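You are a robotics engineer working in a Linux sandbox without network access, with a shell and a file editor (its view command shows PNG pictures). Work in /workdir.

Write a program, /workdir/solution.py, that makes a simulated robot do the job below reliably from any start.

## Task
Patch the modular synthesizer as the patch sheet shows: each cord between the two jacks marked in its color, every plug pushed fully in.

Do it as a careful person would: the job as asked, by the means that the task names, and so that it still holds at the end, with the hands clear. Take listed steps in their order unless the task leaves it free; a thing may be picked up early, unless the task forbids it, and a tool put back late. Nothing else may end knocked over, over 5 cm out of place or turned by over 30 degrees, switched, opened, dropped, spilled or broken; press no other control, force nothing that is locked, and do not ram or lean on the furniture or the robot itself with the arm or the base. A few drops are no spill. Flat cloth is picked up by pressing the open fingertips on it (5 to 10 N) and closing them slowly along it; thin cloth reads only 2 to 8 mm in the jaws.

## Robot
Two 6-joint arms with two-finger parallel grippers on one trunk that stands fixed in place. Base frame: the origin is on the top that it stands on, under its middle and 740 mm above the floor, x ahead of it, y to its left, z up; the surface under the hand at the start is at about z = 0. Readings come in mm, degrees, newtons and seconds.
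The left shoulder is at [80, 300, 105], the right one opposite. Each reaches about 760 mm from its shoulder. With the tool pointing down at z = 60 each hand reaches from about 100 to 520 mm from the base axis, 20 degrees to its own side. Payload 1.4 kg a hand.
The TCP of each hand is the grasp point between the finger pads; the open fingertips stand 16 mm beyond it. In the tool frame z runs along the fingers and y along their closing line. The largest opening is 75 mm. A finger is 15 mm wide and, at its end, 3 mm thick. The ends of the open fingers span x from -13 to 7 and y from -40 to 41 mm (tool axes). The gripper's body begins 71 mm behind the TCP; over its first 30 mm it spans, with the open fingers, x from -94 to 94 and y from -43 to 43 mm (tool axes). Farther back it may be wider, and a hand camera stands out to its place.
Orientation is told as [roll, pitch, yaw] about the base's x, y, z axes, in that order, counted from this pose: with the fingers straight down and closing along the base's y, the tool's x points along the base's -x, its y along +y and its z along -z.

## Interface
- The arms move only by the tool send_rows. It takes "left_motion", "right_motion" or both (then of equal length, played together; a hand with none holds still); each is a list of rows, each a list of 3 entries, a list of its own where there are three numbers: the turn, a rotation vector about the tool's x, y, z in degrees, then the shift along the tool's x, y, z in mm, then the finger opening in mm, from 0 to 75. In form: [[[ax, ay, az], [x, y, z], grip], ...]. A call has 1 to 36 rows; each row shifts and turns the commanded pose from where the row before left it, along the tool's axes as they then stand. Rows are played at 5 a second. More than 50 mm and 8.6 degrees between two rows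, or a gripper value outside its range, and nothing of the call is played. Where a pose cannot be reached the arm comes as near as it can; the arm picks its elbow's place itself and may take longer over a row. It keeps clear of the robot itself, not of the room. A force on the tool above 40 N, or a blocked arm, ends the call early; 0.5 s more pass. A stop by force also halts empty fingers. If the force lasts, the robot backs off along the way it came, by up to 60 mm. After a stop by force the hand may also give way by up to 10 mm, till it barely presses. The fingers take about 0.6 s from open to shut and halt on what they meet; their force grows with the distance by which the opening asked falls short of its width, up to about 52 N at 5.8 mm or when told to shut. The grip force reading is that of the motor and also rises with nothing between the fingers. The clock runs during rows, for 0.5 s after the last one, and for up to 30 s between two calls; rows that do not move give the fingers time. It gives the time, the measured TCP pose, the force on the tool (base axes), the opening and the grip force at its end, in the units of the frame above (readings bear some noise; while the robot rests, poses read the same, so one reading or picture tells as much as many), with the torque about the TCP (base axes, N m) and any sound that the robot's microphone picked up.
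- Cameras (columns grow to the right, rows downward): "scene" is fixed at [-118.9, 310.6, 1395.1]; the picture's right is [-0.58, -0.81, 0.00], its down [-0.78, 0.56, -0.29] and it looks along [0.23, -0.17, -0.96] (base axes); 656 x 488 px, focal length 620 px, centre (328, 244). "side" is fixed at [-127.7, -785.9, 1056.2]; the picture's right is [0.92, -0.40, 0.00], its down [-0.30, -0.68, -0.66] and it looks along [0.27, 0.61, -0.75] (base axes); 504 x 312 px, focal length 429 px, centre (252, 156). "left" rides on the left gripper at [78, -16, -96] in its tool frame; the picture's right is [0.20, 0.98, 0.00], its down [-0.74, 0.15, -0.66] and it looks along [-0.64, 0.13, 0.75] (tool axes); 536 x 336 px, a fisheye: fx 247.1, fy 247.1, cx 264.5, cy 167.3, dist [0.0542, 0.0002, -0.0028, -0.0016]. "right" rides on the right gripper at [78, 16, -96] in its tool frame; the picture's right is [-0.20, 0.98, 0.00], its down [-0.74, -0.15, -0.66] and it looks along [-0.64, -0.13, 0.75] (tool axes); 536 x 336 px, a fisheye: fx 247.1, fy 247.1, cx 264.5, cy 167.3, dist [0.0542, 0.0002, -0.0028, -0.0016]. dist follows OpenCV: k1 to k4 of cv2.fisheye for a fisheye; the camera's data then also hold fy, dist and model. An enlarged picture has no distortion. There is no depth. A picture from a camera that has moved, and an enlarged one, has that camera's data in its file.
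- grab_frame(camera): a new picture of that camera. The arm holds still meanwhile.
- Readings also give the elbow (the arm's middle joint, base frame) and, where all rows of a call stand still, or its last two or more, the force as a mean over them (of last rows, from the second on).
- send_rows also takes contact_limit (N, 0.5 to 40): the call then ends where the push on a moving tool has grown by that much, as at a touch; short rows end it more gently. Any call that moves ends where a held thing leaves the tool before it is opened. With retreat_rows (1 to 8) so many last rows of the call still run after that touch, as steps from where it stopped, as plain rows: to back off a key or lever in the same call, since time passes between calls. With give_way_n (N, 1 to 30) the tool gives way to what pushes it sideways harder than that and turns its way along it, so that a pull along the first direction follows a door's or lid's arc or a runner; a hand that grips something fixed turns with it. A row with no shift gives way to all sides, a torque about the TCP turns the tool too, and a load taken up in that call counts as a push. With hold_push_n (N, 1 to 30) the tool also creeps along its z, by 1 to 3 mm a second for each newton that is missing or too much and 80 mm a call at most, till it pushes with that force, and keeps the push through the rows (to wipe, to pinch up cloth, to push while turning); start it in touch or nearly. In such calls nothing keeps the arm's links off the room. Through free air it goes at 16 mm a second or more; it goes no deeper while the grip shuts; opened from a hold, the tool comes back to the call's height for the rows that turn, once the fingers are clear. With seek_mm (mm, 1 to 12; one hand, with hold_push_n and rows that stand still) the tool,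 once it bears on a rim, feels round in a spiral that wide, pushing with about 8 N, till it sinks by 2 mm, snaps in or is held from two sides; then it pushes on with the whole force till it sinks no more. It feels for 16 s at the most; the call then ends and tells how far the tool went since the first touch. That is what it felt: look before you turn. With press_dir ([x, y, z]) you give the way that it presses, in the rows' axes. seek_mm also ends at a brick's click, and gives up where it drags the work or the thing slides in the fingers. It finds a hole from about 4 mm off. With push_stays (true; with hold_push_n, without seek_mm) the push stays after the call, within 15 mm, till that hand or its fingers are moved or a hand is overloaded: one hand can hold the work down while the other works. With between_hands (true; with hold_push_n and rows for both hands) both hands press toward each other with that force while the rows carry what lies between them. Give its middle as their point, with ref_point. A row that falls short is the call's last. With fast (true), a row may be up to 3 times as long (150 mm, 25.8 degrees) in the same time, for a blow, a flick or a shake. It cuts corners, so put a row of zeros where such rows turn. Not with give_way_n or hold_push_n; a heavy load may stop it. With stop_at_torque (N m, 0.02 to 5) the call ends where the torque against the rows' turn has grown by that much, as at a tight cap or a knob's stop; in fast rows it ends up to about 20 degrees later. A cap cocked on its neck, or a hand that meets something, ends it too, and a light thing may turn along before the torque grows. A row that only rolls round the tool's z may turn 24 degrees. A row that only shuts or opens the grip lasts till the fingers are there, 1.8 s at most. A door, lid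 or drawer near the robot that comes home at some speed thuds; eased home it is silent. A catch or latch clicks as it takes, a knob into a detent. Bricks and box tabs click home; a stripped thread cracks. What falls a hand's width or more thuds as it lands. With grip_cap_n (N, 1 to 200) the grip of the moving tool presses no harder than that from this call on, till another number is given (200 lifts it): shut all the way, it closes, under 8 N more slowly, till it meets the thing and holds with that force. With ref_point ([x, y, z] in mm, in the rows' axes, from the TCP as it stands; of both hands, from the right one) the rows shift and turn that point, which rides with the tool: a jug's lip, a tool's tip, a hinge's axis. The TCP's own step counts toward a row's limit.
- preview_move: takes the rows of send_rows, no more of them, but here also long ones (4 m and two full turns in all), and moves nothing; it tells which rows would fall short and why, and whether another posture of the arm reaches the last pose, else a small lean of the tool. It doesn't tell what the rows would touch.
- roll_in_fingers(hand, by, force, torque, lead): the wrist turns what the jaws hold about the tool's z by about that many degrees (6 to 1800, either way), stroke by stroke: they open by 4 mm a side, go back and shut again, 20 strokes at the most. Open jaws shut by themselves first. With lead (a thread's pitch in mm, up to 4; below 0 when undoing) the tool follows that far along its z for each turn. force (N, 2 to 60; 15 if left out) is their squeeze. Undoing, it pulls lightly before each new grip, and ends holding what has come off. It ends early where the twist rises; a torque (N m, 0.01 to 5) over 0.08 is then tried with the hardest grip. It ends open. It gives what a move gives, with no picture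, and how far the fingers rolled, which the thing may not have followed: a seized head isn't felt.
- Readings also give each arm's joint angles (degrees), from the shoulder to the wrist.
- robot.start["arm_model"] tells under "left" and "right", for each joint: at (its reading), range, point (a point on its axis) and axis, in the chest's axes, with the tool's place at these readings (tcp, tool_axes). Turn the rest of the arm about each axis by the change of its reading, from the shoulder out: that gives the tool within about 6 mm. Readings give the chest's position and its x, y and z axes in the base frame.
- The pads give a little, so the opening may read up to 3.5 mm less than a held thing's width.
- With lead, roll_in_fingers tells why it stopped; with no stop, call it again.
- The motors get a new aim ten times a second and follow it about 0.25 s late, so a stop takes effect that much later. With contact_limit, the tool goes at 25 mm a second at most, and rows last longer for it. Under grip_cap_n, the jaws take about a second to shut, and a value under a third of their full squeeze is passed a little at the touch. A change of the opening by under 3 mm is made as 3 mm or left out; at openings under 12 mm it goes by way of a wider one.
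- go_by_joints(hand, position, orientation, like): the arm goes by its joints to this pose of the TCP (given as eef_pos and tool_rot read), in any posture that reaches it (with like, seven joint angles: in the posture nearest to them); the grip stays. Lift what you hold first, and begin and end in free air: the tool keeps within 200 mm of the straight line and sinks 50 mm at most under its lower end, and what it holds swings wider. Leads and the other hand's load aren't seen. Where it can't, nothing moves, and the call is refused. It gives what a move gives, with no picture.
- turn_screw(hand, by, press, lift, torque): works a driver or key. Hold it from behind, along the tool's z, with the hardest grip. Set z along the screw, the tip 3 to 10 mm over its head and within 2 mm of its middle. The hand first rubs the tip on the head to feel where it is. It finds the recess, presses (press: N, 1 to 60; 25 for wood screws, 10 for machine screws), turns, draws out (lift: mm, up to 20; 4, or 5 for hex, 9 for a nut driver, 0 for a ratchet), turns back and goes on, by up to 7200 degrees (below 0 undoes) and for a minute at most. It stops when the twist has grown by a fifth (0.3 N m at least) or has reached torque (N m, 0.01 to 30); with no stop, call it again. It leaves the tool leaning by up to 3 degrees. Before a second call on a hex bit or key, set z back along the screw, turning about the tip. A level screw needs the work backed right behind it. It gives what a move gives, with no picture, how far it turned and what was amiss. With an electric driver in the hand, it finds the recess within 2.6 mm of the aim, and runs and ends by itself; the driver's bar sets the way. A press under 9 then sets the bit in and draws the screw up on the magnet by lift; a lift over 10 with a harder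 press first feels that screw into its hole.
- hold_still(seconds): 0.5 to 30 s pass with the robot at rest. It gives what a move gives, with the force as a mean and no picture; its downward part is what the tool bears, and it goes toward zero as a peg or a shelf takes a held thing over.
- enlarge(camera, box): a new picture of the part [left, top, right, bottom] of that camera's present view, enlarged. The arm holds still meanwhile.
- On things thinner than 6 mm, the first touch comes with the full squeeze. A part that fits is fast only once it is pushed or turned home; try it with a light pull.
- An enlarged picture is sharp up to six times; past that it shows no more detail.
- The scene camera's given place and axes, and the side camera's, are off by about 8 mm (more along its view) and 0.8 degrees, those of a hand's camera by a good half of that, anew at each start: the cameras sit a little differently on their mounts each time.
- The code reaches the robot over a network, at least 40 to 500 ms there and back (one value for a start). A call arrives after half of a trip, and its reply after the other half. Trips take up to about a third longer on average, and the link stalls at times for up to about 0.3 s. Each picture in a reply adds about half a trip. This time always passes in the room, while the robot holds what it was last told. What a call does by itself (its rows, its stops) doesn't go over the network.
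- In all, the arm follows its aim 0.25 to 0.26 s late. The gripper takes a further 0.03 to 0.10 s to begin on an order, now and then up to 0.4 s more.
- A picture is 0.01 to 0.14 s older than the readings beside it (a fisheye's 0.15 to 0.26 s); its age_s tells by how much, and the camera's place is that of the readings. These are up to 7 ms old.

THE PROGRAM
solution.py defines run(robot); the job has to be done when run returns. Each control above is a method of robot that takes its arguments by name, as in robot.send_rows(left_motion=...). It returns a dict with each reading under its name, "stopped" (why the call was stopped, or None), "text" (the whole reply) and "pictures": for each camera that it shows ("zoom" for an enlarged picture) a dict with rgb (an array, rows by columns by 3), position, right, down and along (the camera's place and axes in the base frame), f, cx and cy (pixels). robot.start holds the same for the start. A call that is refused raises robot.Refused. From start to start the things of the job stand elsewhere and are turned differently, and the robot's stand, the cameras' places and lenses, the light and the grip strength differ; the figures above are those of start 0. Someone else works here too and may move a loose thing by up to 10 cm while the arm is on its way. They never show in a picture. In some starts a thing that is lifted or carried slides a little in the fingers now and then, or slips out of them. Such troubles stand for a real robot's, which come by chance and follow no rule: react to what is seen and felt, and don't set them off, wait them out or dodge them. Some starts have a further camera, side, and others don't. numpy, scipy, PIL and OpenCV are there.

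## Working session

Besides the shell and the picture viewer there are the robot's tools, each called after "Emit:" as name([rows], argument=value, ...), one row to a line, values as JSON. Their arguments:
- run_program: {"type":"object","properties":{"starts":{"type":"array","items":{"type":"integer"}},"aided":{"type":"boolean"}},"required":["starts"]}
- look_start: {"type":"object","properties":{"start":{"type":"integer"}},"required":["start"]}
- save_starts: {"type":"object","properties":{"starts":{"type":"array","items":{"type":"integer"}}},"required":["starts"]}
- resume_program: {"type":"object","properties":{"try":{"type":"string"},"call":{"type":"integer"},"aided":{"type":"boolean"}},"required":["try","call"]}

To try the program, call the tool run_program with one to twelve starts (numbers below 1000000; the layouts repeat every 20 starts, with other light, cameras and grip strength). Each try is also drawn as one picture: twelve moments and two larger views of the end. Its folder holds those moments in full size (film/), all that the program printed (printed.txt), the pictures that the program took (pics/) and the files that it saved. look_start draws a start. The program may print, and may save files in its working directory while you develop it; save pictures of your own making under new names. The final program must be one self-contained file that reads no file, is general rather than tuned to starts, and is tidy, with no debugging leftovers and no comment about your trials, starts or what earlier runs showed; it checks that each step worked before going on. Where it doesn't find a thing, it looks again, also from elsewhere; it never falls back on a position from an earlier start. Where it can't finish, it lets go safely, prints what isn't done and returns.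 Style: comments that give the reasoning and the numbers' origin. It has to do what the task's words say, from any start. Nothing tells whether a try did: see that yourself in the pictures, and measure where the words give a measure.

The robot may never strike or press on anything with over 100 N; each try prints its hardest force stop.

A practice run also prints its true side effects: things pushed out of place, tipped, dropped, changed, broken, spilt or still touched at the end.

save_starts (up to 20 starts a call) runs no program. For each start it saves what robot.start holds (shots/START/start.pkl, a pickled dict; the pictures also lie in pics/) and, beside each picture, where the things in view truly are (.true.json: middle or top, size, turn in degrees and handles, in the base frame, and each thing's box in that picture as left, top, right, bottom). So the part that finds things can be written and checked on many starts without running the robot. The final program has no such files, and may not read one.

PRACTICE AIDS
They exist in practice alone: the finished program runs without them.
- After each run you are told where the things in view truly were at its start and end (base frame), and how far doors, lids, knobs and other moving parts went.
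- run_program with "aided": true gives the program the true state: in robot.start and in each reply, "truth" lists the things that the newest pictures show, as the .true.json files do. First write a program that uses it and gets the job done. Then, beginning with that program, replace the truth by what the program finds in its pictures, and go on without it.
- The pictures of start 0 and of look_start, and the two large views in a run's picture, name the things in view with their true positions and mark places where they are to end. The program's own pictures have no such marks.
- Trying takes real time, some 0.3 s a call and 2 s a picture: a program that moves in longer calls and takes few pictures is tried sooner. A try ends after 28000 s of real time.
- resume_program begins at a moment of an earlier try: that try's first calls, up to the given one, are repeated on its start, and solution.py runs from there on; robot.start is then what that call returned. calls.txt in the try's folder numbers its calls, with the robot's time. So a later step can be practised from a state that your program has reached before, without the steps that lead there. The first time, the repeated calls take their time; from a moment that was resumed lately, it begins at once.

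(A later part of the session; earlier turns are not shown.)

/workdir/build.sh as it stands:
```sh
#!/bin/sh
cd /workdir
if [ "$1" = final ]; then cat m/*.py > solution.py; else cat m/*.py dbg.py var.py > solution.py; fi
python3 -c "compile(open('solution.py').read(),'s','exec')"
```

```bash
cd /workdir; sed -n 1,330p m/g_job.py
```

```text
# -------------------------------------------------------------------------------------- the job

# Under the light grip a plug turns between the pads. Under the firm one it doesn't, yet it slips
# out before a snagged cord can tear. The full one is only for pushing it home and out again.
LIGHT_GRIP, FIRM_GRIP, FULL_GRIP = 6, 30, 200
FLATTEST = 50.0  # held flatter than this, a plug can't be stood upright by leaning the tool
RESTING = 12.0  # how far a plug stands out that has only been let down on the jack's spring
GIVE = 1.4  # how much deeper a tip reads than it is, when it bears on the panel
FREE_HEIGHT = 190.0  # empty fingertips pass over the cords' arches
CARRY_HEIGHT = 145.0  # a carried plug passes over most of them, and hardly pulls on its own cord
HANGING_HEIGHT = 520.0  # a cord that is held by one end hangs free
SIDEWAYS = np.array([0, 1.0, 0])  # in the tool, the line along which the fingers close
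FINE = (3, 1.5, 0.8, 0.4, 0.25)  # edge widths for fitting a plug in a hand's enlarged picture
# Where a hand looks for a plug that the fixed camera can't see: along the walls, on top, outside.
LOOKOUTS = [(x, side * y, z) for side in (-1, 1) for x, y, z in (
    (0, 200, -45), (110, 200, -45), (148, 90, -45), (-40, 90, -45), (50, 90, 8), (10, 350, -45),
    (170, 320, -45))]


class Missed(Trouble):
    """The plug is still in the fingers, but not where it was thought to be."""


class Job:
    def __init__(self, robot):
        self.robot = robot
        self.hands = [Hand(robot, side) for side in ('left', 'right')]
        self.scene = View(robot.start['pictures']['scene'])
        self.panel = self.plan = None
        self.patch = {}  # colour: its two jacks
        self.seated = set()  # jacks
        self.held = None  # the plug in the fingers, in the tool's frame
        self.failures = dict.fromkeys(COLOURS, 0)  # since each cord's last progress
        self.last_seen = {}  # colour: where its loose end was left
        # Since anything was last touched: the hands' sightings, and those that proved wrong.
        self.closer, self.mistaken = [], []

    # ---- getting about

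    @staticmethod
    def lifted(hand, p, R, height=0):
        """Joints for this pose raised to a height, or nearly: the fingers tip outward if need be."""
        p = p + shortfall(p[2], height) * UP
        across, best = unit(np.cross(p - hand.chain.points[0], UP)), (np.inf, None)
        for tip in range(0, 91, 6):
            if tip < best[0]:
                q = hand.joints_for(p, turn(tip * across) @ R, -np.inf)
                best = min(best, (tip + 20 * shortfall(hand.room(q), 3), q), key=lambda b: b[0])
        return np.clip(best[1], *(hand.chain.range + [3, -3]).T)

    def travel_height(self, R):
        if self.held is None:
            return FREE_HEIGHT + 16
        return CARRY_HEIGHT + max(-(R @ self.held.at(0))[2], 16)

    def glide(self, hand, p, R, height=0, **options):
        """To a pose that need not be met exactly, along a straight line where that can be done."""
        goal = self.lifted(hand, p, R, height)
        try:
            path = hand.line_path(hand.q, hand.pose(goal))
        except Unreachable:
            path = list(np.linspace(hand.q, goal, 7)[1:])
        hand.follow(path, **options)

    def rise(self, hand):
        p, R = hand.pose()
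        if p[2] < self.travel_height(R) - 5:
            self.glide(hand, p, R, self.travel_height(R), free=False)

    def travel(self, hand, p, R, **options):
        """Straight up, across above everything, and straight down to a pose."""
        for other in self.hands:
            if other is not hand:
                self.park(other)
        self.rise(hand)
        hand.swing(self.lifted(hand, p, R, self.travel_height(R)), rest=1, **options)
        self.glide(hand, p, R)

    def park(self, hand):
        if np.abs(hand.q - PARKED).max() > 5:
            self.rise(hand)
            hand.swing(np.r_[hand.q[0], PARKED[1:5], hand.q[5] / 2], PARKED)
            hand.anchor()

    # ---- looking

    def whole_scene(self):
        return View(self.robot.grab_frame(camera='scene')['pictures']['scene'])

    def scene_at(self, point, radius):
        box = self.scene.box_round(point, radius, False)
        view = View(self.robot.enlarge(camera='scene', box=box)['pictures']['zoom'])
        return view.moved(self.panel.camera_error) if self.panel else view

    def find_panel(self):
        for radius in (130, 160, 200):
            origin, yaw = rough_panel(self.whole_scene())
            views = [self.scene_at(origin + turn(yaw * UP) @ [50, y, 0], radius) for y in (95, -95)]
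            try:
                return Panel(views, origin, yaw)
            except Trouble:
                continue
        raise Trouble('the synthesizer was not found')

    def calibrate(self, hand):
        """Look at the panel from unlike postures until the arm's errors are known."""
        for q in self.plan.viewpoints(hand):
            if hand.sightings:
                hand.swing((hand.q + q) / 2 + [0, 0, -8, 0, 0, 0], q)
            else:
                self.travel(hand, *hand.pose(q), opening=28)
            if hand.take_bearings(self.panel) and len(hand.sightings) == 6:
                break
        if len(hand.sightings) < 3:
            raise Trouble(f'the {hand.side} camera did not find the panel')

    def sheet_views(self):
        """Views of the sheet: the fixed camera's, then a hand's from several places."""
        middle = self.panel.world([370, 0, 60])
        yield self.scene_at(middle, 260)
        hand = min(self.hands, key=lambda h: norm(h.chain.points[0] - middle))
        for x, y, z, lean in ((110, 0, 170, 60), (60, 80, 200, 65), (60, -80, 200, 65),
                              (0, 0, 160, 70)):
            self.travel(hand, self.panel.world([x, y, z]), self.panel.R @ tool_axes(180, -lean))
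            yield hand.look_at(middle, 280)

    def hole(self, jack):
        return self.panel.world(JACKS[jack])

    def plug_in(self, jack, colour, depth=COLLAR):
        return Plug(colour, self.hole(jack) + (MIDDLE - depth) * UP, -UP)

    def open_jacks(self, colour):
        return [jack for jack in self.patch[colour] if jack not in self.seated]

    def jacks_holding(self, colour):
        return [jack for jack, plug in self.plan.standing.items() if plug.colour == colour]

    def sightings(self, view, colour):
        """What may be a colour's loose plugs in a view; a standing plug is a coloured spot too."""
        standing = [view.pixel(self.plan.standing[jack].middle)
                    for jack in self.jacks_holding(colour)]
        if len(standing) < 2 and (colour, 'plugs') not in view.maps:
            view.maps[colour, 'plugs'] = lying_plugs(view, colour, self.panel)
        return [plug for plug in view.maps.get((colour, 'plugs'), []) if all(
            norm(view.pixel(plug.middle) - pixel) > 20 * view.f / norm(plug.middle - view.p)
            for pixel in standing)]

    def gather(self, colour, least=-2):
        """The likeliest sightings of a colour's loose plugs, best first."""
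        rated = [(plug.score, plug) for view in self.plan.views
                 for plug in self.sightings(view, colour)]
        rated += [(plug.score + 3 * (plug.score > 0), plug) for plug in self.closer
                  if plug.colour == colour]
        rated = [(score - 6 * sum(map(plug.is_like, self.mistaken)), plug) for score, plug in rated]
        kept = []
        for score, plug in sorted(rated, key=lambda pair: -pair[0]):
            if score > least and all(norm(plug.middle - other.middle) > 12 for other in kept):
                kept.append(plug)
        return kept

    def list_loose(self):
        self.plan.loose = [plug for colour in self.patch
                           for plug in self.gather(colour)[:2 - len(self.jacks_holding(colour))]]

    def ends_missing(self, colour):
        return 2 - len(self.jacks_holding(colour)) - len(self.plan.lying(colour))

    def panel_has_moved(self):
        """Check the synthesizer's place with the fixed camera."""
        def follow(panel):
            return panel.follow(self.scene_at(panel.world([45, 0, 0]), 200))

        panel, before = self.panel, copy.copy(self.panel)
        marks = follow(panel)
        if not marks or norm(panel.o - before.o) > 2:
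            # After a long shift, labels may be taken for their neighbours: try the outline too.
            other = copy.copy(before)
            other.o, yaw = rough_panel(self.whole_scene())
            other.R = turn(yaw * UP)
            if follow(other) > marks:
                panel.o, panel.R = other.o, other.R
        for jack, plug in self.plan.standing.items():
            self.plan.standing[jack] = plug.seen_from(before.o, before.R).carried_by(panel.o, panel.R)
        moved = norm(panel.world(JACKS) - before.world(JACKS)).max() > 2
        for hand in self.hands:
            if moved:  # bearings may have been taken from it since it moved
                del hand.sightings[hand.trusted:]
            hand.trusted = len(hand.sightings)
        return moved

    def survey(self):
        """Find the loose plugs with the fixed camera, and see that the others still stand."""
        for hand in self.hands:
            self.park(hand)
        self.panel_has_moved()
        self.plan.views = [self.scene_at(self.panel.world([80, y, -45]), 240)
                           for y in (390, 130, -130, -390)]
        for jack, plug in list(self.plan.standing.items()):
            if self.share_seen(plug) < 0.3 and self.inspect(jack) is None:
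                self.forget(jack)
        self.list_loose()

    def share_seen(self, plug):
        view = min(self.plan.views, key=lambda v: norm(v.pixel(plug.middle) - v.size / 2))
        return colour_share(view, plug)

    def forget(self, jack):
        self.seated.discard(jack)
        return self.plan.standing.pop(jack)

    def look_out(self, point, slant=0, lean=0):
        """Take a hand to where it sees the point; returns the hand, or None if neither can."""
        ways = [(choice.cost + 0.01 * norm(point - hand.chain.points[0]), hand, choice)
                for hand in self.hands
                for choice in [self.plan.lookout(hand, point, slant, lean)] if choice]
        _, hand, choice = min(ways, key=lambda way: way[0], default=[None] * 3)
        if hand:
            self.travel(hand, *choice.poses[0], opening=40)
        return hand

    def inspect(self, jack):
        """How far a plug stands out, from up to three sides; None if it isn't seen at all."""
        readings = []
        for slant in (30, -30, 0):
            hand = self.look_out(self.hole(jack) + 20 * UP, slant, -30)
            if hand:
                hand.take_bearings(self.panel)
                readings += [r for r in [self.standing_proud(hand, jack)] if r is not None]
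            if readings and abs(readings[-1]) < 4:
                break
        return min(readings, key=abs, default=None)

    def search(self, colour):
        """Find a colour's missing plugs with the hands' cameras, which see behind the case too."""
        for jack in set(range(len(JACKS))) - set(self.plan.standing):
            plug = self.plug_in(jack, colour, COLLAR - RESTING)
            if self.ends_missing(colour) and self.share_seen(plug) > 0.8:
                self.plan.standing[jack] = plug  # it may have been left there by mishap
                if self.inspect(jack) is None:
                    self.forget(jack)
                self.list_loose()
        near = self.last_seen.get(colour, self.panel.o)
        faint = self.gather(colour, -12)[len(self.plan.lying(colour)):][:2]
        for point in [plug.middle for plug in faint] + sorted(
                self.panel.world(LOOKOUTS), key=lambda point: norm(point - near)):
            hand = self.ends_missing(colour) and self.look_out(point)
            if hand:
                self.closer += self.sightings(hand.look_at(point, 100), colour)
                self.list_loose()

    def look_at_held(self, hand):
        p, R = hand.pose()
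        view = hand.look_at(p + R @ self.held.at(34), 44)
        return view.placed((view.p - p) @ R, R.T @ view.R)

    def measure_held(self, hand, likely, unlikely):
        """Measure the plug in the fingers, whose flat pads leave it free only in their plane.

        It is looked for near the given angles; at an unlikely one it has to fit clearly better.
        Returns whether it is there: a true fit scores about 0.3, a false one under 0.15.
        """
        views, held = [self.look_at_held(hand)], self.held
        fits = [(fit.score - 0.04 * (angle in unlikely), fit) for angle in (*likely, *unlikely)
                for fit in [fit_plug(
                    views, Plug(held.colour, held.middle * [1, 0, 1], heading(0, angle)), SIDEWAYS,
                    [5, 1, 2, 0.7, 4], FINE[1:], flanks=0)]]
        self.held = max(fits, key=lambda pair: pair[0])[1]
        return 11 < hand.width < 15 and self.held.score > 0.16

    def standing_proud(self, hand, jack):
        """How far the plug in a jack is seen to stand out from home; None if it isn't seen."""
        home = self.plug_in(jack, self.plan.standing[jack].colour)
        proud = drawn_back(hand.look_at(home.middle + 5 * UP, 42), home)
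        if proud is not None:
            self.plan.standing[jack] = self.plug_in(jack, home.colour, COLLAR - proud)
        return proud

    # ---- handling a plug

    def confirm(self, views, plug):
        """A sighted plug as two close views have it, which tell if it leans on something."""
        fit = fit_plug(views, plug, np.cross(UP, plug.way), [6, 6, 8, 10, 15], (4, 2.5, 1.5, 0.8))
        fit.score = max(likeness(view, fit) for view in views)
        if fit.score < 3:
            others = [other for view in views for other in self.sightings(view, plug.colour)]
            if fit.score < -3 or any(other.score > fit.score and other.way @ fit.way < 0.7 and
                                     norm(other.middle - fit.middle) < 25 for other in others):
                self.mistaken.append(plug)
                self.closer += others
                raise Trouble(f'the {plug.colour} plug is not as it was seen')
        self.closer.append(fit)
        return fit

    def pick(self, hand, plug, backward=False):
        """Take a loose plug by its barrel with the light grip, and lift it a little."""
        choice, side = self.plan.grasp(hand, plug, backward), unit(np.cross(UP, plug.way))
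        p, R = choice.poses[0]
        p = p + 2 * choice.aside + max(50, PANEL_TOP + 35 - p[2]) * UP
        self.travel(hand, p + 25 * side, R, opening=choice.opening)
        views = [hand.look_at(plug.at(40), 62)]
        self.glide(hand, p - 25 * side, R)
        plug, height = self.confirm(views + [hand.look_at(plug.at(40), 62)], plug), p[2] - 15
        choice = self.plan.grasp(hand, plug, backward)
        if choice is None:
            raise Trouble(f'the {plug.colour} plug cannot be taken like this')
        (p, R), away = choice.poses[0], unit(choice.aside)
        self.glide(hand, p + 6 * away, R, height, opening=choice.opening, rest=0)
        self.glide(hand, p + 6 * away + 22 * UP, R)
        view = hand.look_at(plug.at(38), 48)
        seen = fit_plug([view], plug, side, [3, 3, 1.5, 3, 3], FINE[:4])
        if likeness(view, seen) > -3:  # else a finger or a cord is in front of it
            p, plug = p + (seen.middle - plug.middle) * [1, 1, 0.5], seen
        self.closer, self.mistaken = [], []
        hand.settle(p + 2 * away + 12 * UP, R, 1.2)
        if norm(choice.aside) > 4:  # let the wall guide the finger down behind the plug
            p = p - 4 * away - 2 * UP
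            hand.line((p + 14 * UP, R), step=4, free=False)
        for again in (True, False):
            hand.line((p - 2.5 * UP, R), step=7, free=False)  # the fingertips just touch down
            hand.command(opening=0, rest=8, grip_cap_n=LIGHT_GRIP)
            if hand.width < 11:
                break
            way = unit(plug.way @ R * [1, 0, 1])
            self.held = Plug(plug.colour, PINCH - (MIDDLE - HOLD) * way, way)
            p = p + 12 * away
            self.glide(hand, p + 25 * UP, R, free=False)
            angle = angle_in_fingers(self.held)
            taken = self.measure_held(hand, [angle], [angle - 15, angle + 15])
            off = (self.held.at(HOLD) - PINCH) @ self.held.way
```

```bash
cd /workdir; sed -n 331,800p m/g_job.py
```

```text
            if taken and (abs(off) < 6 or not again):
                return
            # Held by one end of its barrel, it would turn out of the fingers when it is swung.
            # And whatever else may be in them is put back, not carried off.
            hand.line((p, R), step=7, free=False)
            hand.command(opening=24, rest=3)
            self.held, p, away = None, p + off * unit(plug.way * [1, 1, 0]), 0 * away
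            if not taken:
                break
        raise Trouble(f'the {plug.colour} plug was not taken as it should be')

    @staticmethod
    def push_along(hand, arc, toward):
        """Take the pinch along an arc about the plug's tip, which bears on the wall.

        Turning the plug takes 1 to 4 N, and each newton bends the soft wrist by 5.5 mm. So the
        push is found step by step. The hand rises only as far as it has truly come forward, or
        it would draw the plug out of the pads.
        """
        pinches = np.array([p + R @ PINCH for p, R in arc])
        stations, spin, force = pinches @ toward, turn_vector(arc[-1][1] @ arc[0][1].T), 1.5
        for _ in range(16):
            p, R = hand.pose()
            now = (p + R @ PINCH) @ toward
            if now > stations[-1] - 2.5:
                return
            goal = min(max(now, stations[0]) + 7, stations[-1])
            pinch = pinches[0] + (goal - stations[0]) * toward
            pinch[2] = np.interp(goal - 3, stations, pinches[:, 2])
            R = turn(spin * np.interp(goal, stations[[0, -1]], [0, 1])) @ arc[0][1]
            hand.line((pinch - R @ PINCH, R), step=4, free=False, push=(PINCH, force * toward))
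            lag = (pinch - R @ PINCH - hand.pose()[0]) @ toward
            force += np.clip(0.18 * lag, -0.7, min(0.7, 5.5 - force))

    def swing_upright(self, hand, other_end):
        """Turn the plug between the pads against the back wall, grip it firmly and measure it."""
        def planned():
            choice = self.plan.swing(hand, self.held, other_end)
            if choice is None:
                raise Trouble('the back wall is out of reach')
            *arc, clear = choice.poses
            return arc, clear, unit(clear[1][:, 0] * [1, 1, 0])

        arc, clear, toward = planned()
        angle = angle_in_fingers(self.held)
        if angle < FLATTEST:
            self.travel(hand, arc[0][0] - 14 * toward + 32 * UP, arc[0][1])
            # On the way its cord may have turned it. Pointing upward, it would swing the wrong way.
            if not self.measure_held(hand, [angle], [angle - 36, angle - 18, angle + 18]) or \
                    angle_in_fingers(self.held) < -22:
                raise Trouble(f'the {self.held.colour} plug has turned in the fingers')
            arc, clear, toward = planned()
            p, R = arc[0]
            hand.line((p - 14 * toward + 32 * UP, R), (p - 14 * toward, R), step=8,
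                      grip_cap_n=LIGHT_GRIP)
            hand.settle(p - 3 * toward, R, 1.5)
            self.push_along(hand, arc, toward)
            hand.line(clear, free=False)
            self.held.middle = self.held.middle + [-4, 0, 2]  # it creeps so while it turns
        else:
            self.travel(hand, *clear)
        hand.command(rest=4, grip_cap_n=FIRM_GRIP)
        self.glide(hand, clear[0] + 20 * UP, clear[1])  # here the plain mat is behind the plug
        if not self.measure_held(hand, [58, 67, 76], [0, 15, 30, 44]):
            raise Trouble(f'the {self.held.colour} plug has turned in the fingers')

    def upright_at(self, hole, R):
        """The pose near R that holds the plug vertical with its tip at a point."""
        R = turn(np.degrees(np.cross(R @ self.held.way, -UP))) @ R
        return hole - R @ self.held.at(0), R

    @staticmethod
    def touch_down(hand, p, R):
        """Lower the tool through a pose; returns how far below it got.

        10 mm of command are 5 to 8 N. More would turn a plug in the fingers if its tip sticks.
        """
        hand.settle(p + 4 * UP, R)
        hand.line((p - 10 * UP, R), step=4, free=False)
        return p[2] - hand.pose()[0][2]

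    def enter(self, hand, jack):
        """Set the upright plug into a jack as far as it goes without force; open the fingers."""
        p, R = self.plan.insertion(hand, self.held, jack).poses[0]
        ahead, aside = unit(R[:, 0] * [1, 1, 0]), R[:, 1]
        self.travel(hand, p + 16 * UP, R)
        hand.command(rest=2, grip_cap_n=FULL_GRIP)
        if not hand.take_bearings(self.panel) and self.panel_has_moved():
            raise Missed('the synthesizer has moved')
        view = self.look_at_held(hand)
        slid = drawn_back(view, self.held)
        if slid is None or abs(slid) > 5:
            raise Missed('the plug has slid in the fingers')
        self.held.middle = self.held.at(MIDDLE + slid)
        # The camera judges poorly how far the tip is from it; a touch beside the jack tells.
        p, R = self.upright_at(self.hole(jack), R)
        higher = self.touch_down(hand, p + 13 * aside, R) - GIVE
        hand.line((p + 13 * aside + (5 - higher) * UP, R), free=False)
        if abs(higher) > 6:
            raise Missed('the tip is not where it was seen')
        self.held = self.held.moved_along_sight(view.p, -higher)
        p, R = self.upright_at(self.hole(jack), R)
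        if self.plan.standing:
            # Sweep cords away from the jack with the shaft, or the collar would clamp them.
            circle = heading(azimuth_of(aside) + np.arange(0, 361, 45))
            hand.line(*[(p + 2.5 * UP + 17 * way, R) for way in circle], (p + 5 * UP, R), step=15,
                      free=False, rest=0)
        # The tip finds the hole from 2 mm off. A plug that has turned on the way has it ahead.
        for forth, across in ((0, 0), (-3, 0), (3, 0), (0, 3), (0, -3), (-6, 0)):
            place = p + forth * ahead + across * aside
            if self.touch_down(hand, place, R) > GIVE + 3:
                break
            hand.line((place + 6 * UP, R), step=8, free=False)
        else:
            raise Missed(f'the plug did not find {jack_name(jack)}')
        depth = self.work_in(hand, self.held.at(0))
        if abs(COLLAR - RESTING - depth) > 2.5:  # it isn't on the jack's spring
            slid = drawn_back(self.look_at_held(hand), self.held)
            if slid is None or abs(slid) > 3 or not 13 < depth < 22:
                raise Missed(f'the plug did not go into {jack_name(jack)}')
        depth = min(depth, COLLAR - RESTING)
        self.plan.standing[jack], self.held = self.plug_in(jack, self.held.colour, depth), None
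        hand.command(opening=26, rest=4)

    def work_in(self, hand, tip):
        """Push a plug down on its jack's spring; returns how deep it is.

        Four degrees aslant it jams, so it is rocked for as long as that helps: first against the
        way that it tends to turn in the fingers, and back only if the tip is too deep to skid.
        """
        depth, tilt = -np.inf, 4
        for rocks_left in range(4, -1, -1):
            self.push(hand, tip, [4, 8, 11, 14])
            p, R = hand.pose()
            pivot = p + R @ tip
            gain, depth = PANEL_TOP - pivot[2] - depth, PANEL_TOP - pivot[2]
            if depth > 16 or not rocks_left or gain < 0.8 and (tilt < 0 or depth < 9):
                return depth
            tilt = -8 if gain < 0.8 else 4 * np.sign(tilt)
            R = R @ turn(-tilt * SIDEWAYS)
            hand.line((pivot - R @ tip, R), step=0.8, free=False, push=(tip, -11 * UP))

    @staticmethod
    def push(hand, tip, *stages):
        """Push a plug straight down by stages of forces, and ease off; True if it snapped in.

        A command that merely lies below the plug would bend the soft wrist and jam the shaft,
        so each joint is given the very torque of a vertical push.
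        """
        hand.has_heard('snap')
        for forces in stages:
            try:
                hand.command([hand.pushing(hand.q, tip, -force * UP) for force in forces])
            except Trouble:  # the plug's jump into the jack can trip the arm's force stop
                return hand.has_heard('snap')
            snapped = hand.has_heard('snap')
            if snapped:
                hand.command([hand.pushing(hand.q, tip, -20 * UP)])
                break
        hand.command(np.linspace(hand.aim_q, hand.q, 4)[1:])
        return snapped

    def reach_standing(self, jack, hand=None):
        """Bring a hand's open fingers to both sides of a standing plug; returns the hand.

        After a failure it comes from another side, as a cord may hang where a finger went.
        """
        liked = (0, 60, -60, 30, -30)[self.failures[self.plan.standing[jack].colour] % 5]
        choice, hand = min(((self.plan.insertion(h, HELD_UPRIGHT, jack, 28, liked), h)
                            for h in ([hand] if hand else self.hands)), key=lambda c: cost_of(c[0]))
        if choice is None:
            raise Trouble(f'{jack_name(jack)} is out of reach')
        R = choice.poses[0][1]
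        p, ahead = self.plan.standing[jack].middle - R @ DEEP_PINCH, unit(R[:, 0] * [1, 1, 0])
        # Coming down in front of the plug, the fingers brush its cord back and don't pinch it.
        self.travel(hand, p + 14 * ahead + 40 * UP, R, opening=28)
        if not hand.take_bearings(self.panel) and self.panel_has_moved():
            raise Trouble('the synthesizer has moved')
        self.standing_proud(hand, jack)
        hand.line((self.plan.standing[jack].middle - R @ DEEP_PINCH + 14 * ahead + 8 * UP, R),
                  step=12)
        return hand

    def grip_standing(self, hand, jack, force):
        """Close the open fingers deep on a plug that stands between them; returns how it is held.

        They close lightly first, since a cord that is caught beside the plug must not be crushed.
        """
        plug, R = self.plan.standing[jack], hand.pose()[1]
        R = turn(np.degrees(np.cross(R[:, 1], -UP * R[2, 1]))) @ R
        p, ahead = plug.middle - R @ DEEP_PINCH, unit(R[:, 0] * [1, 1, 0])
        for again in (True, True, False):
            hand.settle(p, R, 1.0)
            hand.command(opening=0, rest=7, grip_cap_n=LIGHT_GRIP)
            if 11 < hand.width < 14.5:
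                hand.command(rest=3, grip_cap_n=force)
                return plug.seen_from(*hand.pose())
            if hand.width < 3:
                self.forget(jack)
                break
            if again:  # out to the front and in again, with the fingers close to the barrel
                hand.command(opening=26, rest=3)
                hand.line((p + 20 * ahead + 8 * UP, R), step=10, free=False)
                hand.command(opening=19, rest=3)
        raise Trouble(f'the {plug.colour} plug in {jack_name(jack)} was not gripped')

    def push_home(self, hand, jack):
        """Grip the plug anew, so that nothing strains it sideways, push it home and check it."""
        colour = self.plan.standing[jack].colour
        tip = self.grip_standing(hand, jack, FULL_GRIP).at(0)
        if self.plan.standing[jack].at(0)[2] > PANEL_TOP - 15:
            self.work_in(hand, tip)
        snapped = self.push(hand, tip, [6, 12, 17, 21, 24, 26], [28], [30], [32], [33.5])
        self.let_go(hand, 35)
        hand.take_bearings(self.panel)
        proud = self.standing_proud(hand, jack)
        # A cord in front of the plug can mislead the camera by some millimetres, but hardly by 8.
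        # A plug that is home already can't snap again; that is believed only at a second push.
        if not (snapped if proud is None else proud < 8 and snapped
                or proud < 1 and self.failures[colour]):
            raise Trouble(f'the plug is not home in {jack_name(jack)}')
        self.plan.standing[jack] = self.plug_in(jack, colour)
        self.seated.add(jack)

    def pull_out(self, hand, jack):
        """Take out the plug that stands between the fingers, held as if it had been swung."""
        self.held = self.grip_standing(hand, jack, FULL_GRIP)
        p, R = hand.pose()
        depth = PANEL_TOP - self.forget(jack).at(0)[2]
        for force in (0, 8, 16, 24):
            hand.line((p + (depth + 10) * UP, R), step=7, free=False,
                      push=(self.held.at(0), force * UP))
            if hand.pose()[0][2] > p[2] + depth:
                hand.command(rest=1, grip_cap_n=FIRM_GRIP)
                hand.has_heard('pop')
                return
        self.plan.standing[jack], self.held = self.plug_in(jack, self.held.colour, depth), None
        raise Trouble(f'the plug did not come out of {jack_name(jack)}')

    def let_go(self, hand, up):
        hand.command(opening=26, rest=4, grip_cap_n=FIRM_GRIP)
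        self.held = None
        p, R = hand.pose()
        self.glide(hand, p + up * UP, R, free=False)

    def lay_down(self, hand, spot):
        choice = self.plan.laying(hand, self.held, spot)
        if choice is None:
            raise Trouble('no place to lay the plug')
        p, R = choice.poses[0]
        self.travel(hand, p + 20 * UP, R)
        hand.settle(p + 10 * UP, R, 2)
        hand.line((p, R), step=5, free=False)
        self.let_go(hand, 30)

    def draw_out(self, colour):
        """Lift a cord high by one end and lay it down again, so that its other end comes free."""
        jack = self.jacks_holding(colour)[0]
        hand = self.reach_standing(jack)
        self.pull_out(hand, jack)
        self.rise(hand)
        hand.command(rest=2, grip_cap_n=2 * LIGHT_GRIP)
        outward = self.panel.R[:, 1] * np.sign(hand.chain.points[0, 1])
        spot = self.free_spot(hand, self.panel.world([190, 0, 0]) + 300 * outward)
        # Set down in front of the spot, the hanging plug falls over with its tip to the robot.
        self.last_seen[colour] = spot.at(-80) + 60 * outward
        p, R = hand.pose()
        for point in (p, self.last_seen[colour]):
            self.glide(hand, point, R, HANGING_HEIGHT, free=False)
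        self.glide(hand, point, R, HANGING_HEIGHT - 150, free=False)
        self.lay_down(hand, spot)

    def free_spot(self, hand, near):
        for _, spot in self.plan.spots(self.held, near):
            if self.plan.laying(hand, self.held, spot):
                return spot
        raise Trouble('there is no place to lay the plug')

    # ---- deciding

    def must_pass(self, jack, other):
        """Whether the cord's other end would yet have to pass an end that is in this own jack.

        Each such pass twists the cord, and two of them kink it.
        """
        second, = set(self.patch[other.colour]) - {jack}
        sides = np.array([self.panel.local(other.middle)[1], JACKS[second, 1]]) - JACKS[jack, 1]
        return sides.prod() < -100

    def destination(self, hand, other, held=HELD_UPRIGHT):
        """(cost, jack) for a cord's end, given its other: its own if hand and cord reach it.

        Else it rests loosely in a spare jack. There it drags nothing, and either hand can take it.
        """
        own = [jack for jack in self.patch[other.colour] if jack not in self.plan.standing]
        anchored = any(map(other.is_like, self.plan.standing.values()))
        ways = []
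        for jack in set(range(len(JACKS))) - set(self.plan.standing):
            span = cord_needed(other, self.hole(jack))
            if anchored:
                cost = 3 * shortfall(SLACK, span)
            else:  # it is dragged to within about 215 mm, and should stay out on the open mat
                end = self.hole(jack) + (other.at(PLUG_END) - self.hole(jack)) * min(215 / span, 1)
                cost = 1.5 * shortfall(self.panel.beside(end), 75) + shortfall(170, span) ** 2 / 900
            if jack in own:
                cost += 30 * self.must_pass(jack, other) * anchored
            else:
                # A cord from the jack in front would be caught in the fingers and carried off.
                far = norm(JACKS[own] - JACKS[jack]).max()
                cost += (45 + 60 * (jack - 8 in self.plan.standing) + 0.1 * far
                         + 0.3 * shortfall(280, far))
            ways.append((cost, jack))
        best = np.inf, None
        for cost, jack in sorted(ways):
            if cost < best[0]:
                cost += cost_of(self.plan.insertion(hand, held, jack))
                best = min(best, (cost, jack), key=lambda way: way[0])
        return best

    def carry_to(self, hand, jack, other, measured):
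        """Take the held plug to a jack; it is swung upright first unless it is known to be."""
        colour = self.held.colour
        for _ in range(4):
            if not measured:
                self.swing_upright(hand, other.at(PLUG_END))
            measured = False
            if angle_in_fingers(self.held) < FLATTEST:
                continue
            if self.plan.insertion(hand, self.held, jack) is None:  # not the way that it is held
                _, jack = self.destination(hand, other, self.held)
            if jack is None:
                raise Trouble('no jack is within reach')
            try:
                self.enter(hand, jack)
                break
            except Missed:
                hand.command(rest=1, grip_cap_n=FIRM_GRIP)
        else:
            raise Trouble(f'the {colour} plug would not go into {jack_name(jack)}')
        if jack in self.patch[colour]:
            self.push_home(hand, jack)
        else:
            self.let_go(hand, 35)

    def bring(self, plug, other):
        """Lay a plug that is turned the wrong way, or too far off, where it can be taken on."""
        grasps = [(choice.cost + 20 * backward, hand, backward) for hand in self.hands
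                  for backward in (False, True)
                  for choice in [self.plan.grasp(hand, plug, backward)] if choice]
        best = np.inf, None, None, None
        for cost, spot in self.plan.spots(plug, other.at(PLUG_END))[:200]:
            if not grasps or cost + min(g[0] for g in grasps) >= best[0]:
                break
            ways = []
            for effort, hand, backward in grasps:
                held = Plug(plug.colour, PINCH, heading(180 * backward, 0 if backward else 8))
                ways.append((effort + cost_of(self.plan.laying(hand, held, spot)), hand, backward))
            effort, hand, backward = min(ways, key=lambda way: way[0])
            if cost + effort < best[0]:
                cost += effort + min(cost_of(self.plan.grasp(h, spot)) for h in self.hands)
                best = min(best, (cost, spot, hand, backward), key=lambda way: way[0])
        _, spot, hand, backward = best
        if spot is not None:
            self.pick(hand, plug, backward)
            self.last_seen[plug.colour] = spot.middle
            self.lay_down(hand, spot)
        return spot is not None

    def finish(self, colour):
        """Both ends are in their jacks: push one home, setting it in anew if that has failed."""
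        jack = self.open_jacks(colour)[0]
        hand = self.reach_standing(jack)
        if self.failures[colour] % 3 == 2:
            self.pull_out(hand, jack)
            self.carry_to(hand, jack, self.plan.standing[self.jacks_holding(colour)[0]], True)
        else:
            self.push_home(hand, jack)

    def move_loose(self, colour):
        """Take an end off the mat: the one nearer to the case, or after a failure the other."""
        loose = sorted(self.plan.lying(colour), key=lambda plug: self.panel.distance(plug.middle))
        ends = loose + [self.plan.standing[jack] for jack in self.jacks_holding(colour)]
        if len(loose) == 2 and self.failures[colour] % 2:
            loose, ends = loose[1:], ends[::-1]
        ways = []
        for (k, plug), hand in itertools.product(enumerate(loose), self.hands):
            other = ends[-1 - k]  # the plug itself, if the other end is hidden
            cost = cost_of(self.plan.grasp(hand, plug)) + 60 * k
            if cost < np.inf:
                cost += cost_of(self.plan.swing(hand, HELD_LEVEL, other.at(PLUG_END)))
                more, jack = self.destination(hand, other)
                ways.append((cost + more, hand, plug, jack, other))
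        cost, hand, plug, jack, other = min(ways, key=lambda way: way[0], default=[np.inf] * 5)
        if cost < np.inf:
            self.last_seen[colour] = (plug if self.jacks_holding(colour) else other).middle
            self.pick(hand, plug)
            self.carry_to(hand, jack, other, False)
        elif not any(self.bring(plug, ends[-1 - k]) for k, plug in enumerate(loose)):
            self.mistaken += loose
            raise Trouble(f"a {colour} plug {'cannot be reached' if loose else 'was not found'}")

    def move_resting(self, colour):
        """Both ends stand in jacks: take one that isn't in its own nearer to it."""
        jacks, ways = self.jacks_holding(colour), []
        for source, hand in itertools.product(set(jacks) - set(self.patch[colour]), self.hands):
            other = self.plan.standing[sum(jacks) - source]
            cost, jack = self.destination(hand, other)
            cost += cost_of(self.plan.insertion(hand, HELD_UPRIGHT, source, 28))
            # The end that lags behind goes first, as it lets the other one reach farther.
            cost -= 0.1 * norm(JACKS[self.open_jacks(colour)] - JACKS[source]).min()
            ways.append((cost, hand, source, jack, other))
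        cost, hand, source, jack, other = min(ways, key=lambda way: way[0])
        if cost == np.inf:
            raise Trouble(f'a jack of the {colour} cord cannot be reached')
        self.pull_out(self.reach_standing(source, hand), source)
        self.carry_to(hand, jack, other, True)

    def advance(self, colour):
        """Do the next thing that this cord needs."""
        if self.ends_missing(colour) and self.failures[colour] % 4 != 3:
            self.search(colour)
        jacks = self.jacks_holding(colour)
        if set(jacks) == set(self.patch[colour]):
            self.finish(colour)
        elif len(jacks) == 2:
            self.move_resting(colour)
        elif jacks and self.failures[colour] % 4 == 3:
            self.draw_out(colour)
        else:
            self.move_loose(colour)

    def recover(self):
        """After trouble: lay down what is still held, and get the fingers open and clear."""
        for hand in self.hands:
            try:
                if self.held is not None and hand.opening == 0 and hand.width > 5:
                    ends = [self.hole(jack) for jack in self.jacks_holding(self.held.colour)]
                    ends.append(self.last_seen.get(self.held.colour, hand.p))
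                    hand.command(rest=1, grip_cap_n=LIGHT_GRIP)  # its cord may be snagged
                    self.lay_down(hand, self.free_spot(hand, ends[0]))
            finally:
                if hand.opening == 0:
                    self.let_go(hand, 25)
        self.held = None

    def hindrance(self, colour):
        """How much this cord, once it is in, will be in the way of the cords still to come.

        From a front jack it arches over the back jack behind it, and toward its other end.
        """
        to_come = [c for c in self.patch if c != colour and self.open_jacks(c)]
        wanted, total = sum(map(self.open_jacks, to_come), []), 0
        for jack, second in itertools.permutations(self.patch[colour]):
            total += 2 * (jack + 8 in wanted)
            total += jack < 8 and jack + 8 + np.sign(second % 8 - jack) in wanted
        return total

    def next_colour(self):
        """A cord that is half done; else the least hindering and nearest; None if none is left.

        A cord that keeps failing waits until the others are done.
        """
        def rank(colour):
            nearness = [self.panel.distance(plug.middle) for plug in self.plan.lying(colour)]
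            return (self.failures[colour] // 6, -len(self.jacks_holding(colour)),
                    self.hindrance(colour), min(nearness, default=999))
        left = [c for c in self.patch if self.open_jacks(c) and self.failures[c] < 12]
        return min(left, key=rank, default=None)

    def all_home(self):
```

```bash
cd /workdir; sed -n 800,900p m/g_job.py; cat dbg.py; ./build.sh
```

```text
    def all_home(self):
        """Look at every plug once more: work on later cords may have pulled one up."""
        popped = [hand.has_heard('pop') for hand in self.hands]
        for jack in sorted(self.seated, key=lambda jack: jack % 8):
            proud = self.inspect(jack)
            if any(popped) if proud is None else proud > 5:
                self.seated.discard(jack)
        return self.next_colour() is None

    def prepare(self):
        for hand in self.hands:
            hand.swing(hand.q + [0, 0, -12, -8, 0, 0], PARKED)
        self.panel = self.find_panel()
        self.plan = Planner(self.panel, self.hands, self.panel.world(SHEET_DOTS + [350, 0, -61]))
        for hand in self.hands:
            self.calibrate(hand)
        for hand in self.hands:
            self.park(hand)
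        reading = next(filter(None, (read_sheet(v, self.panel) for v in self.sheet_views())), None)
        if reading is None:
            raise Trouble('the patch sheet could not be read')
        self.patch, self.plan.sheet = reading

    def work(self):
        self.prepare()
        for _ in range(70):  # a cord takes about four steps if nothing goes wrong
            colour = None
            try:
                self.recover()
                self.survey()
                colour = self.next_colour()
                if colour is not None:
                    self.advance(colour)
                    self.failures[colour] = 0
                elif self.all_home():
                    return
            except (Trouble, self.robot.Refused) as trouble:
                print(f'Trying again: {trouble}.')
                if colour is not None:
                    self.failures[colour] += 1

    def leave(self):
        """Take the hands clear, and tell what isn't done."""
        for step in [self.recover] + [functools.partial(self.park, hand) for hand in self.hands]:
            try:
                step()
            except (Trouble, self.robot.Refused) as trouble:
                print(f'While clearing the hands: {trouble}.')
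        left = [f'{colour} in {jack_name(jack)}' for colour in self.patch
                for jack in self.open_jacks(colour)]
        print('Not done: ' + (', '.join(left) or 'any cord') + '.' if left or not self.patch
              else 'All cords are patched and all plugs are home.')


def run(robot):
    job = Job(robot)
    try:
        job.work()
    except (Trouble, robot.Refused) as trouble:
        print(f'Giving up: {trouble}.')
    job.leave()

# ---------------- development only
import pickle,time,os,functools,traceback
np.set_printoptions(precision=1,suppress=True,linewidth=200)
LOGF=open('log.txt','w'); J={}; T0=time.time()
def log(*a):
    j=J.get('job'); t=max(h.reply['time'] for h in j.hands) if j else 0
    print('%4.0f'%t,*a,file=LOGF,flush=True)
def fp(p,loc=True):
    pan=J['job'].panel; m=pan.local(p.middle) if loc else p.middle; w=p.way@pan.R if loc else p.way
    if not loc: return '%s %.0f,%.0f a%.0f s%.2f'%(m.round().astype(int)[::2],m[1],wrapped(azimuth_of(w)),angle_in_fingers(p),p.score)
    return '%s%s az%.0f r%.0f'%(p.colour[0],m.round().astype(int),azimuth_of(w)%360,np.degrees(np.arcsin(w[2])))
N=[0]
def save(tag,im):
    N[0]+=1; cv2.imwrite('d%03d_%s.jpg'%(N[0],tag),im[...,::-1],[1,85]); return N[0]
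def draw(v,ps):
    im=v.rgb.copy()
    for p in ps:
        for u in v.pixel(outline_points(v,p.middle[None],p.way[None])[0])[0]: cv2.circle(im,tuple(int(x*16) for x in np.clip(u,-99,999)),24 if len(ps)==1 else 10,(255,0,255),-1,cv2.LINE_AA,4)
    return im
def wrap(cls,name,pre=None,post=None):
    f=getattr(cls,name) if cls else globals()[name]
    def g(*a,**k):
        if pre: pre(*a,**k)
        r=f(*a,**k)
        if post: post(r,*a,**k)
        return r
    setattr(cls,name,g) if cls else globals().__setitem__(name,g)
def az(h): return '%.0f'%(azimuth_of(h.pose()[1][:,0]@J['job'].panel.R)%360)
def hs(h): return '%s p%s f%s w%.1f'%(h.side[0],J['job'].panel.local(h.pose()[0]),h.force,h.width)
def keep(tag,**k):
    def plain(o):
        if isinstance(o,View): return dict(cls='View',**{a:(cv2.imencode('.jpg',b[...,::-1],[1,97])[1] if a=='rgb' else b) for a,b in o.__dict__.items() if a!='maps'})
        if isinstance(o,Plug): return dict(cls='Plug',**o.__dict__)
        if isinstance(o,Panel): return dict(cls='Panel',o=o.o,R=o.R)
        if isinstance(o,dict): return {a:plain(b) for a,b in o.items()}
        if isinstance(o,(list,tuple)): return [plain(b) for b in o]
        return o
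    pickle.dump(plain(k),open('k%03d_%s.pkl'%(N[0],tag),'wb'))
class Spy:
    def __init__(s,r): s.r=r; s.truth={}
    def __getattr__(s,n):
        f=getattr(s.r,n)
        if n not in('send_rows','enlarge','go_by_joints','preview_move'): return f
        def g(**k):
            r=f(**k); J[n]=J.get(n,0)+1
            if n=='send_rows' and (r['stopped'] or 'short' in r['text']): log('TEXT',[l for l in r['text'].split('\n') if 'short' in l or 'stop' in l])
            for x in re.findall('heard:(.*)',r['text']):
                if 'snap' not in x: log('   heard',x)
            if r.get('truth'): J.setdefault('truth',[]).append(r['truth']); J['truth']=J['truth'][-4:]
            return r
        return g
_init=Job.__init__
def _i(s,robot): _init(s,Spy(robot)); J['job']=s
Job.__init__=_i
wrap(Job,'calibrate',post=lambda r,s,h:h.side=='right' and log('cal',[len(h.sightings) for h in s.hands],s.panel.o))
def _sv(r,s):
    n=save('survey',np.vstack([np.hstack([draw(v,s.plan.loose) for v in s.plan.views[k:k+2]]) for k in(0,2)]))
    keep('survey',views=s.plan.views,panel=s.panel,truth=J.get('truth'),standing=s.plan.standing,loose=s.plan.loose)
    c=s.next_colour(); log('SURVEY',n,'%d/%d'%(len(s.plan.loose),12-len(s.plan.standing)),*[fp(p)+' z%.0f'%p.score for p in s.plan.loose if p.colour==c],'real %.0f'%(time.time()-T0))
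wrap(Job,'survey',post=_sv)
def _fit(r,views,guess,side,spread,widths,tries=600,**k):
    if tries>200 and norm(guess.middle)>60:
        n=save('fit',np.hstack([draw(v,[r]) for v in views])); keep('fit',views=views,guess=guess,fit=r)
        log('     fit',n,fp(r),'s%.2f'%r.score,[round(likeness(v,r)) for v in views])
wrap(None,'fit_plug',post=_fit)
def tilt(h,c):
    T=[t for t in (J.get('truth') or [[]])[-1] if t['name']==c+' patch plug' and norm(np.array(t['centre'])-h.pose()[0])<70]
    return 'T%s/%.0f'%([round(t.get('tilt',-1)) for t in T],np.degrees(np.arccos(-(h.pose()[1]@J['job'].held.way)[2])))
_mh=Job.measure_held
def measure_held(s,h,*a):
    g=copy.copy(s.held); J['views']=None
    try: return _mh(s,h,*a)
    finally:
        r=s.held; views=[J['lah']]; n=save('fit',np.hstack([draw(v,[r]) for v in views])); keep('held',views=views,guess=g,fit=r)
        log('     held',n,fp(r,False),'w%.1f'%h.width,'a%.0f'%angle_in_fingers(g),tilt(h,r.colour) if len(a[0])>1 else '')
Job.measure_held=measure_held
wrap(Job,'look_at_held',post=lambda r,s,h:J.__setitem__('lah',r))
wrap(Job,'pick',pre=lambda s,h,p,b=False:log(' pick',h.side[0],'back' if b else ''),post=lambda r,s,h,p,b=False:log(' picked',hs(h)))
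wrap(Job,'reach_standing',pre=lambda s,j,h=None:log(' reach',j))
wrap(Job,'pull_out',post=lambda r,s,h,j:log('   took',h.side[0],fp(s.held,False),'az',az(h),'w%.1f'%h.width))
def _ln(r,h,*poses,**k):
    if k.get('push') and abs(k['push'][1][2])<1e-6:
        p,R=poses[-1]; t=unit(k['push'][1]); norm(t)>.5 and log('  %.1f>%.0f'%(norm(k['push'][1]),J['job'].panel.local(h.pose()[0]+h.pose()[1]@PINCH)[0]-BACK_WALL))
wrap(Hand,'line',post=_ln)
wrap(Job,'enter',pre=lambda s,h,j:log(' enter',j),post=lambda r,s,h,j:log('   in az',az(h)))
_td=Job.touch_down
def td(h,p,R):
    r=_td(h,p,R); log('   t%.1f'%r); return r
Job.touch_down=staticmethod(td)
wrap(Job,'grip_standing',pre=lambda s,h,j,f:J.__setitem__('gs',1))
wrap(Hand,'command',post=lambda r,h,*a,**k:k.get('opening')==0 and k.get('rest')==7 and not 11<h.width<14.5 and log('   grip w=%.1f az'%h.width,az(h)))
_push=Job.push
def push(h,tip,*f):
    n=J.get('send_rows'); r=_push(h,tip,*f); p,R=h.pose(); log('   pushed',f[-1][-1],'n%d'%(J['send_rows']-n),'%.1f'%(PANEL_TOP-(p+R@tip)[2]),'snap' if r else ''); return r
Job.push=staticmethod(push)
wrap(Job,'lay_down',pre=lambda s,h,p:log(' lay',h.side,fp(p)))
wrap(Job,'push_home',post=lambda r,s,h,j:log('   SEATED',j))
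wrap(None,'drawn_back',post=lambda r,v,p:(log('   back',r,save('back',draw(v,[p]))),keep('back',views=[v],fit=p,r=r)))
def _si(r,s,view,c):
    if view.p[2]<900: log('  close',save('search',draw(view,[p for p in r if p.score>-6])),*[fp(p)+' z%.0f'%p.score for p in r if p.score>-6]); keep('search',views=[view],panel=s.panel,truth=J.get('truth'),colour=c)
wrap(Job,'sightings',post=_si)
wrap(Job,'forget',pre=lambda s,j:s.held is None and log('  GONE',j))
wrap(Job,'panel_has_moved',post=lambda r,s:r and log('  PANEL MOVED',s.panel.o))
Missed.__init__=lambda s,m:(Exception.__init__(s,m),log('   missed:',m))[0]
wrap(Hand,'take_bearings',post=lambda r,s,p:r or log('   no bearings'))
wrap(Hand,'settle',post=lambda r,s,p,R,w=0.7:w<=1 and log('   settle',s.pose()[0]-p))
wrap(Job,'inspect',pre=lambda s,j:log(' inspect',j))
wrap(Job,'draw_out',pre=lambda s,c:log(' DRAW OUT',c))
_print=print
def print(*a,**k):
    if 'file' in k: _print(*a,**k)
    else:
        s=J['job']; log('!!',*a,save('trouble',s.scene_at(s.panel.world([60,0,0]),230).rgb))
def run(robot):
    try: s=Job(robot); VARIANT(s); s.work(); s.leave()
    except Exception: log('CRASH',traceback.format_exc().replace('\n',' // ')[-500:])
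    s=J['job']; save('end',s.scene_at(s.panel.world([60,0,0]),200).rgb); log('END seated',len(s.seated),'previews',J.get('preview_move'),'real %.0f'%(time.time()-T0))
```

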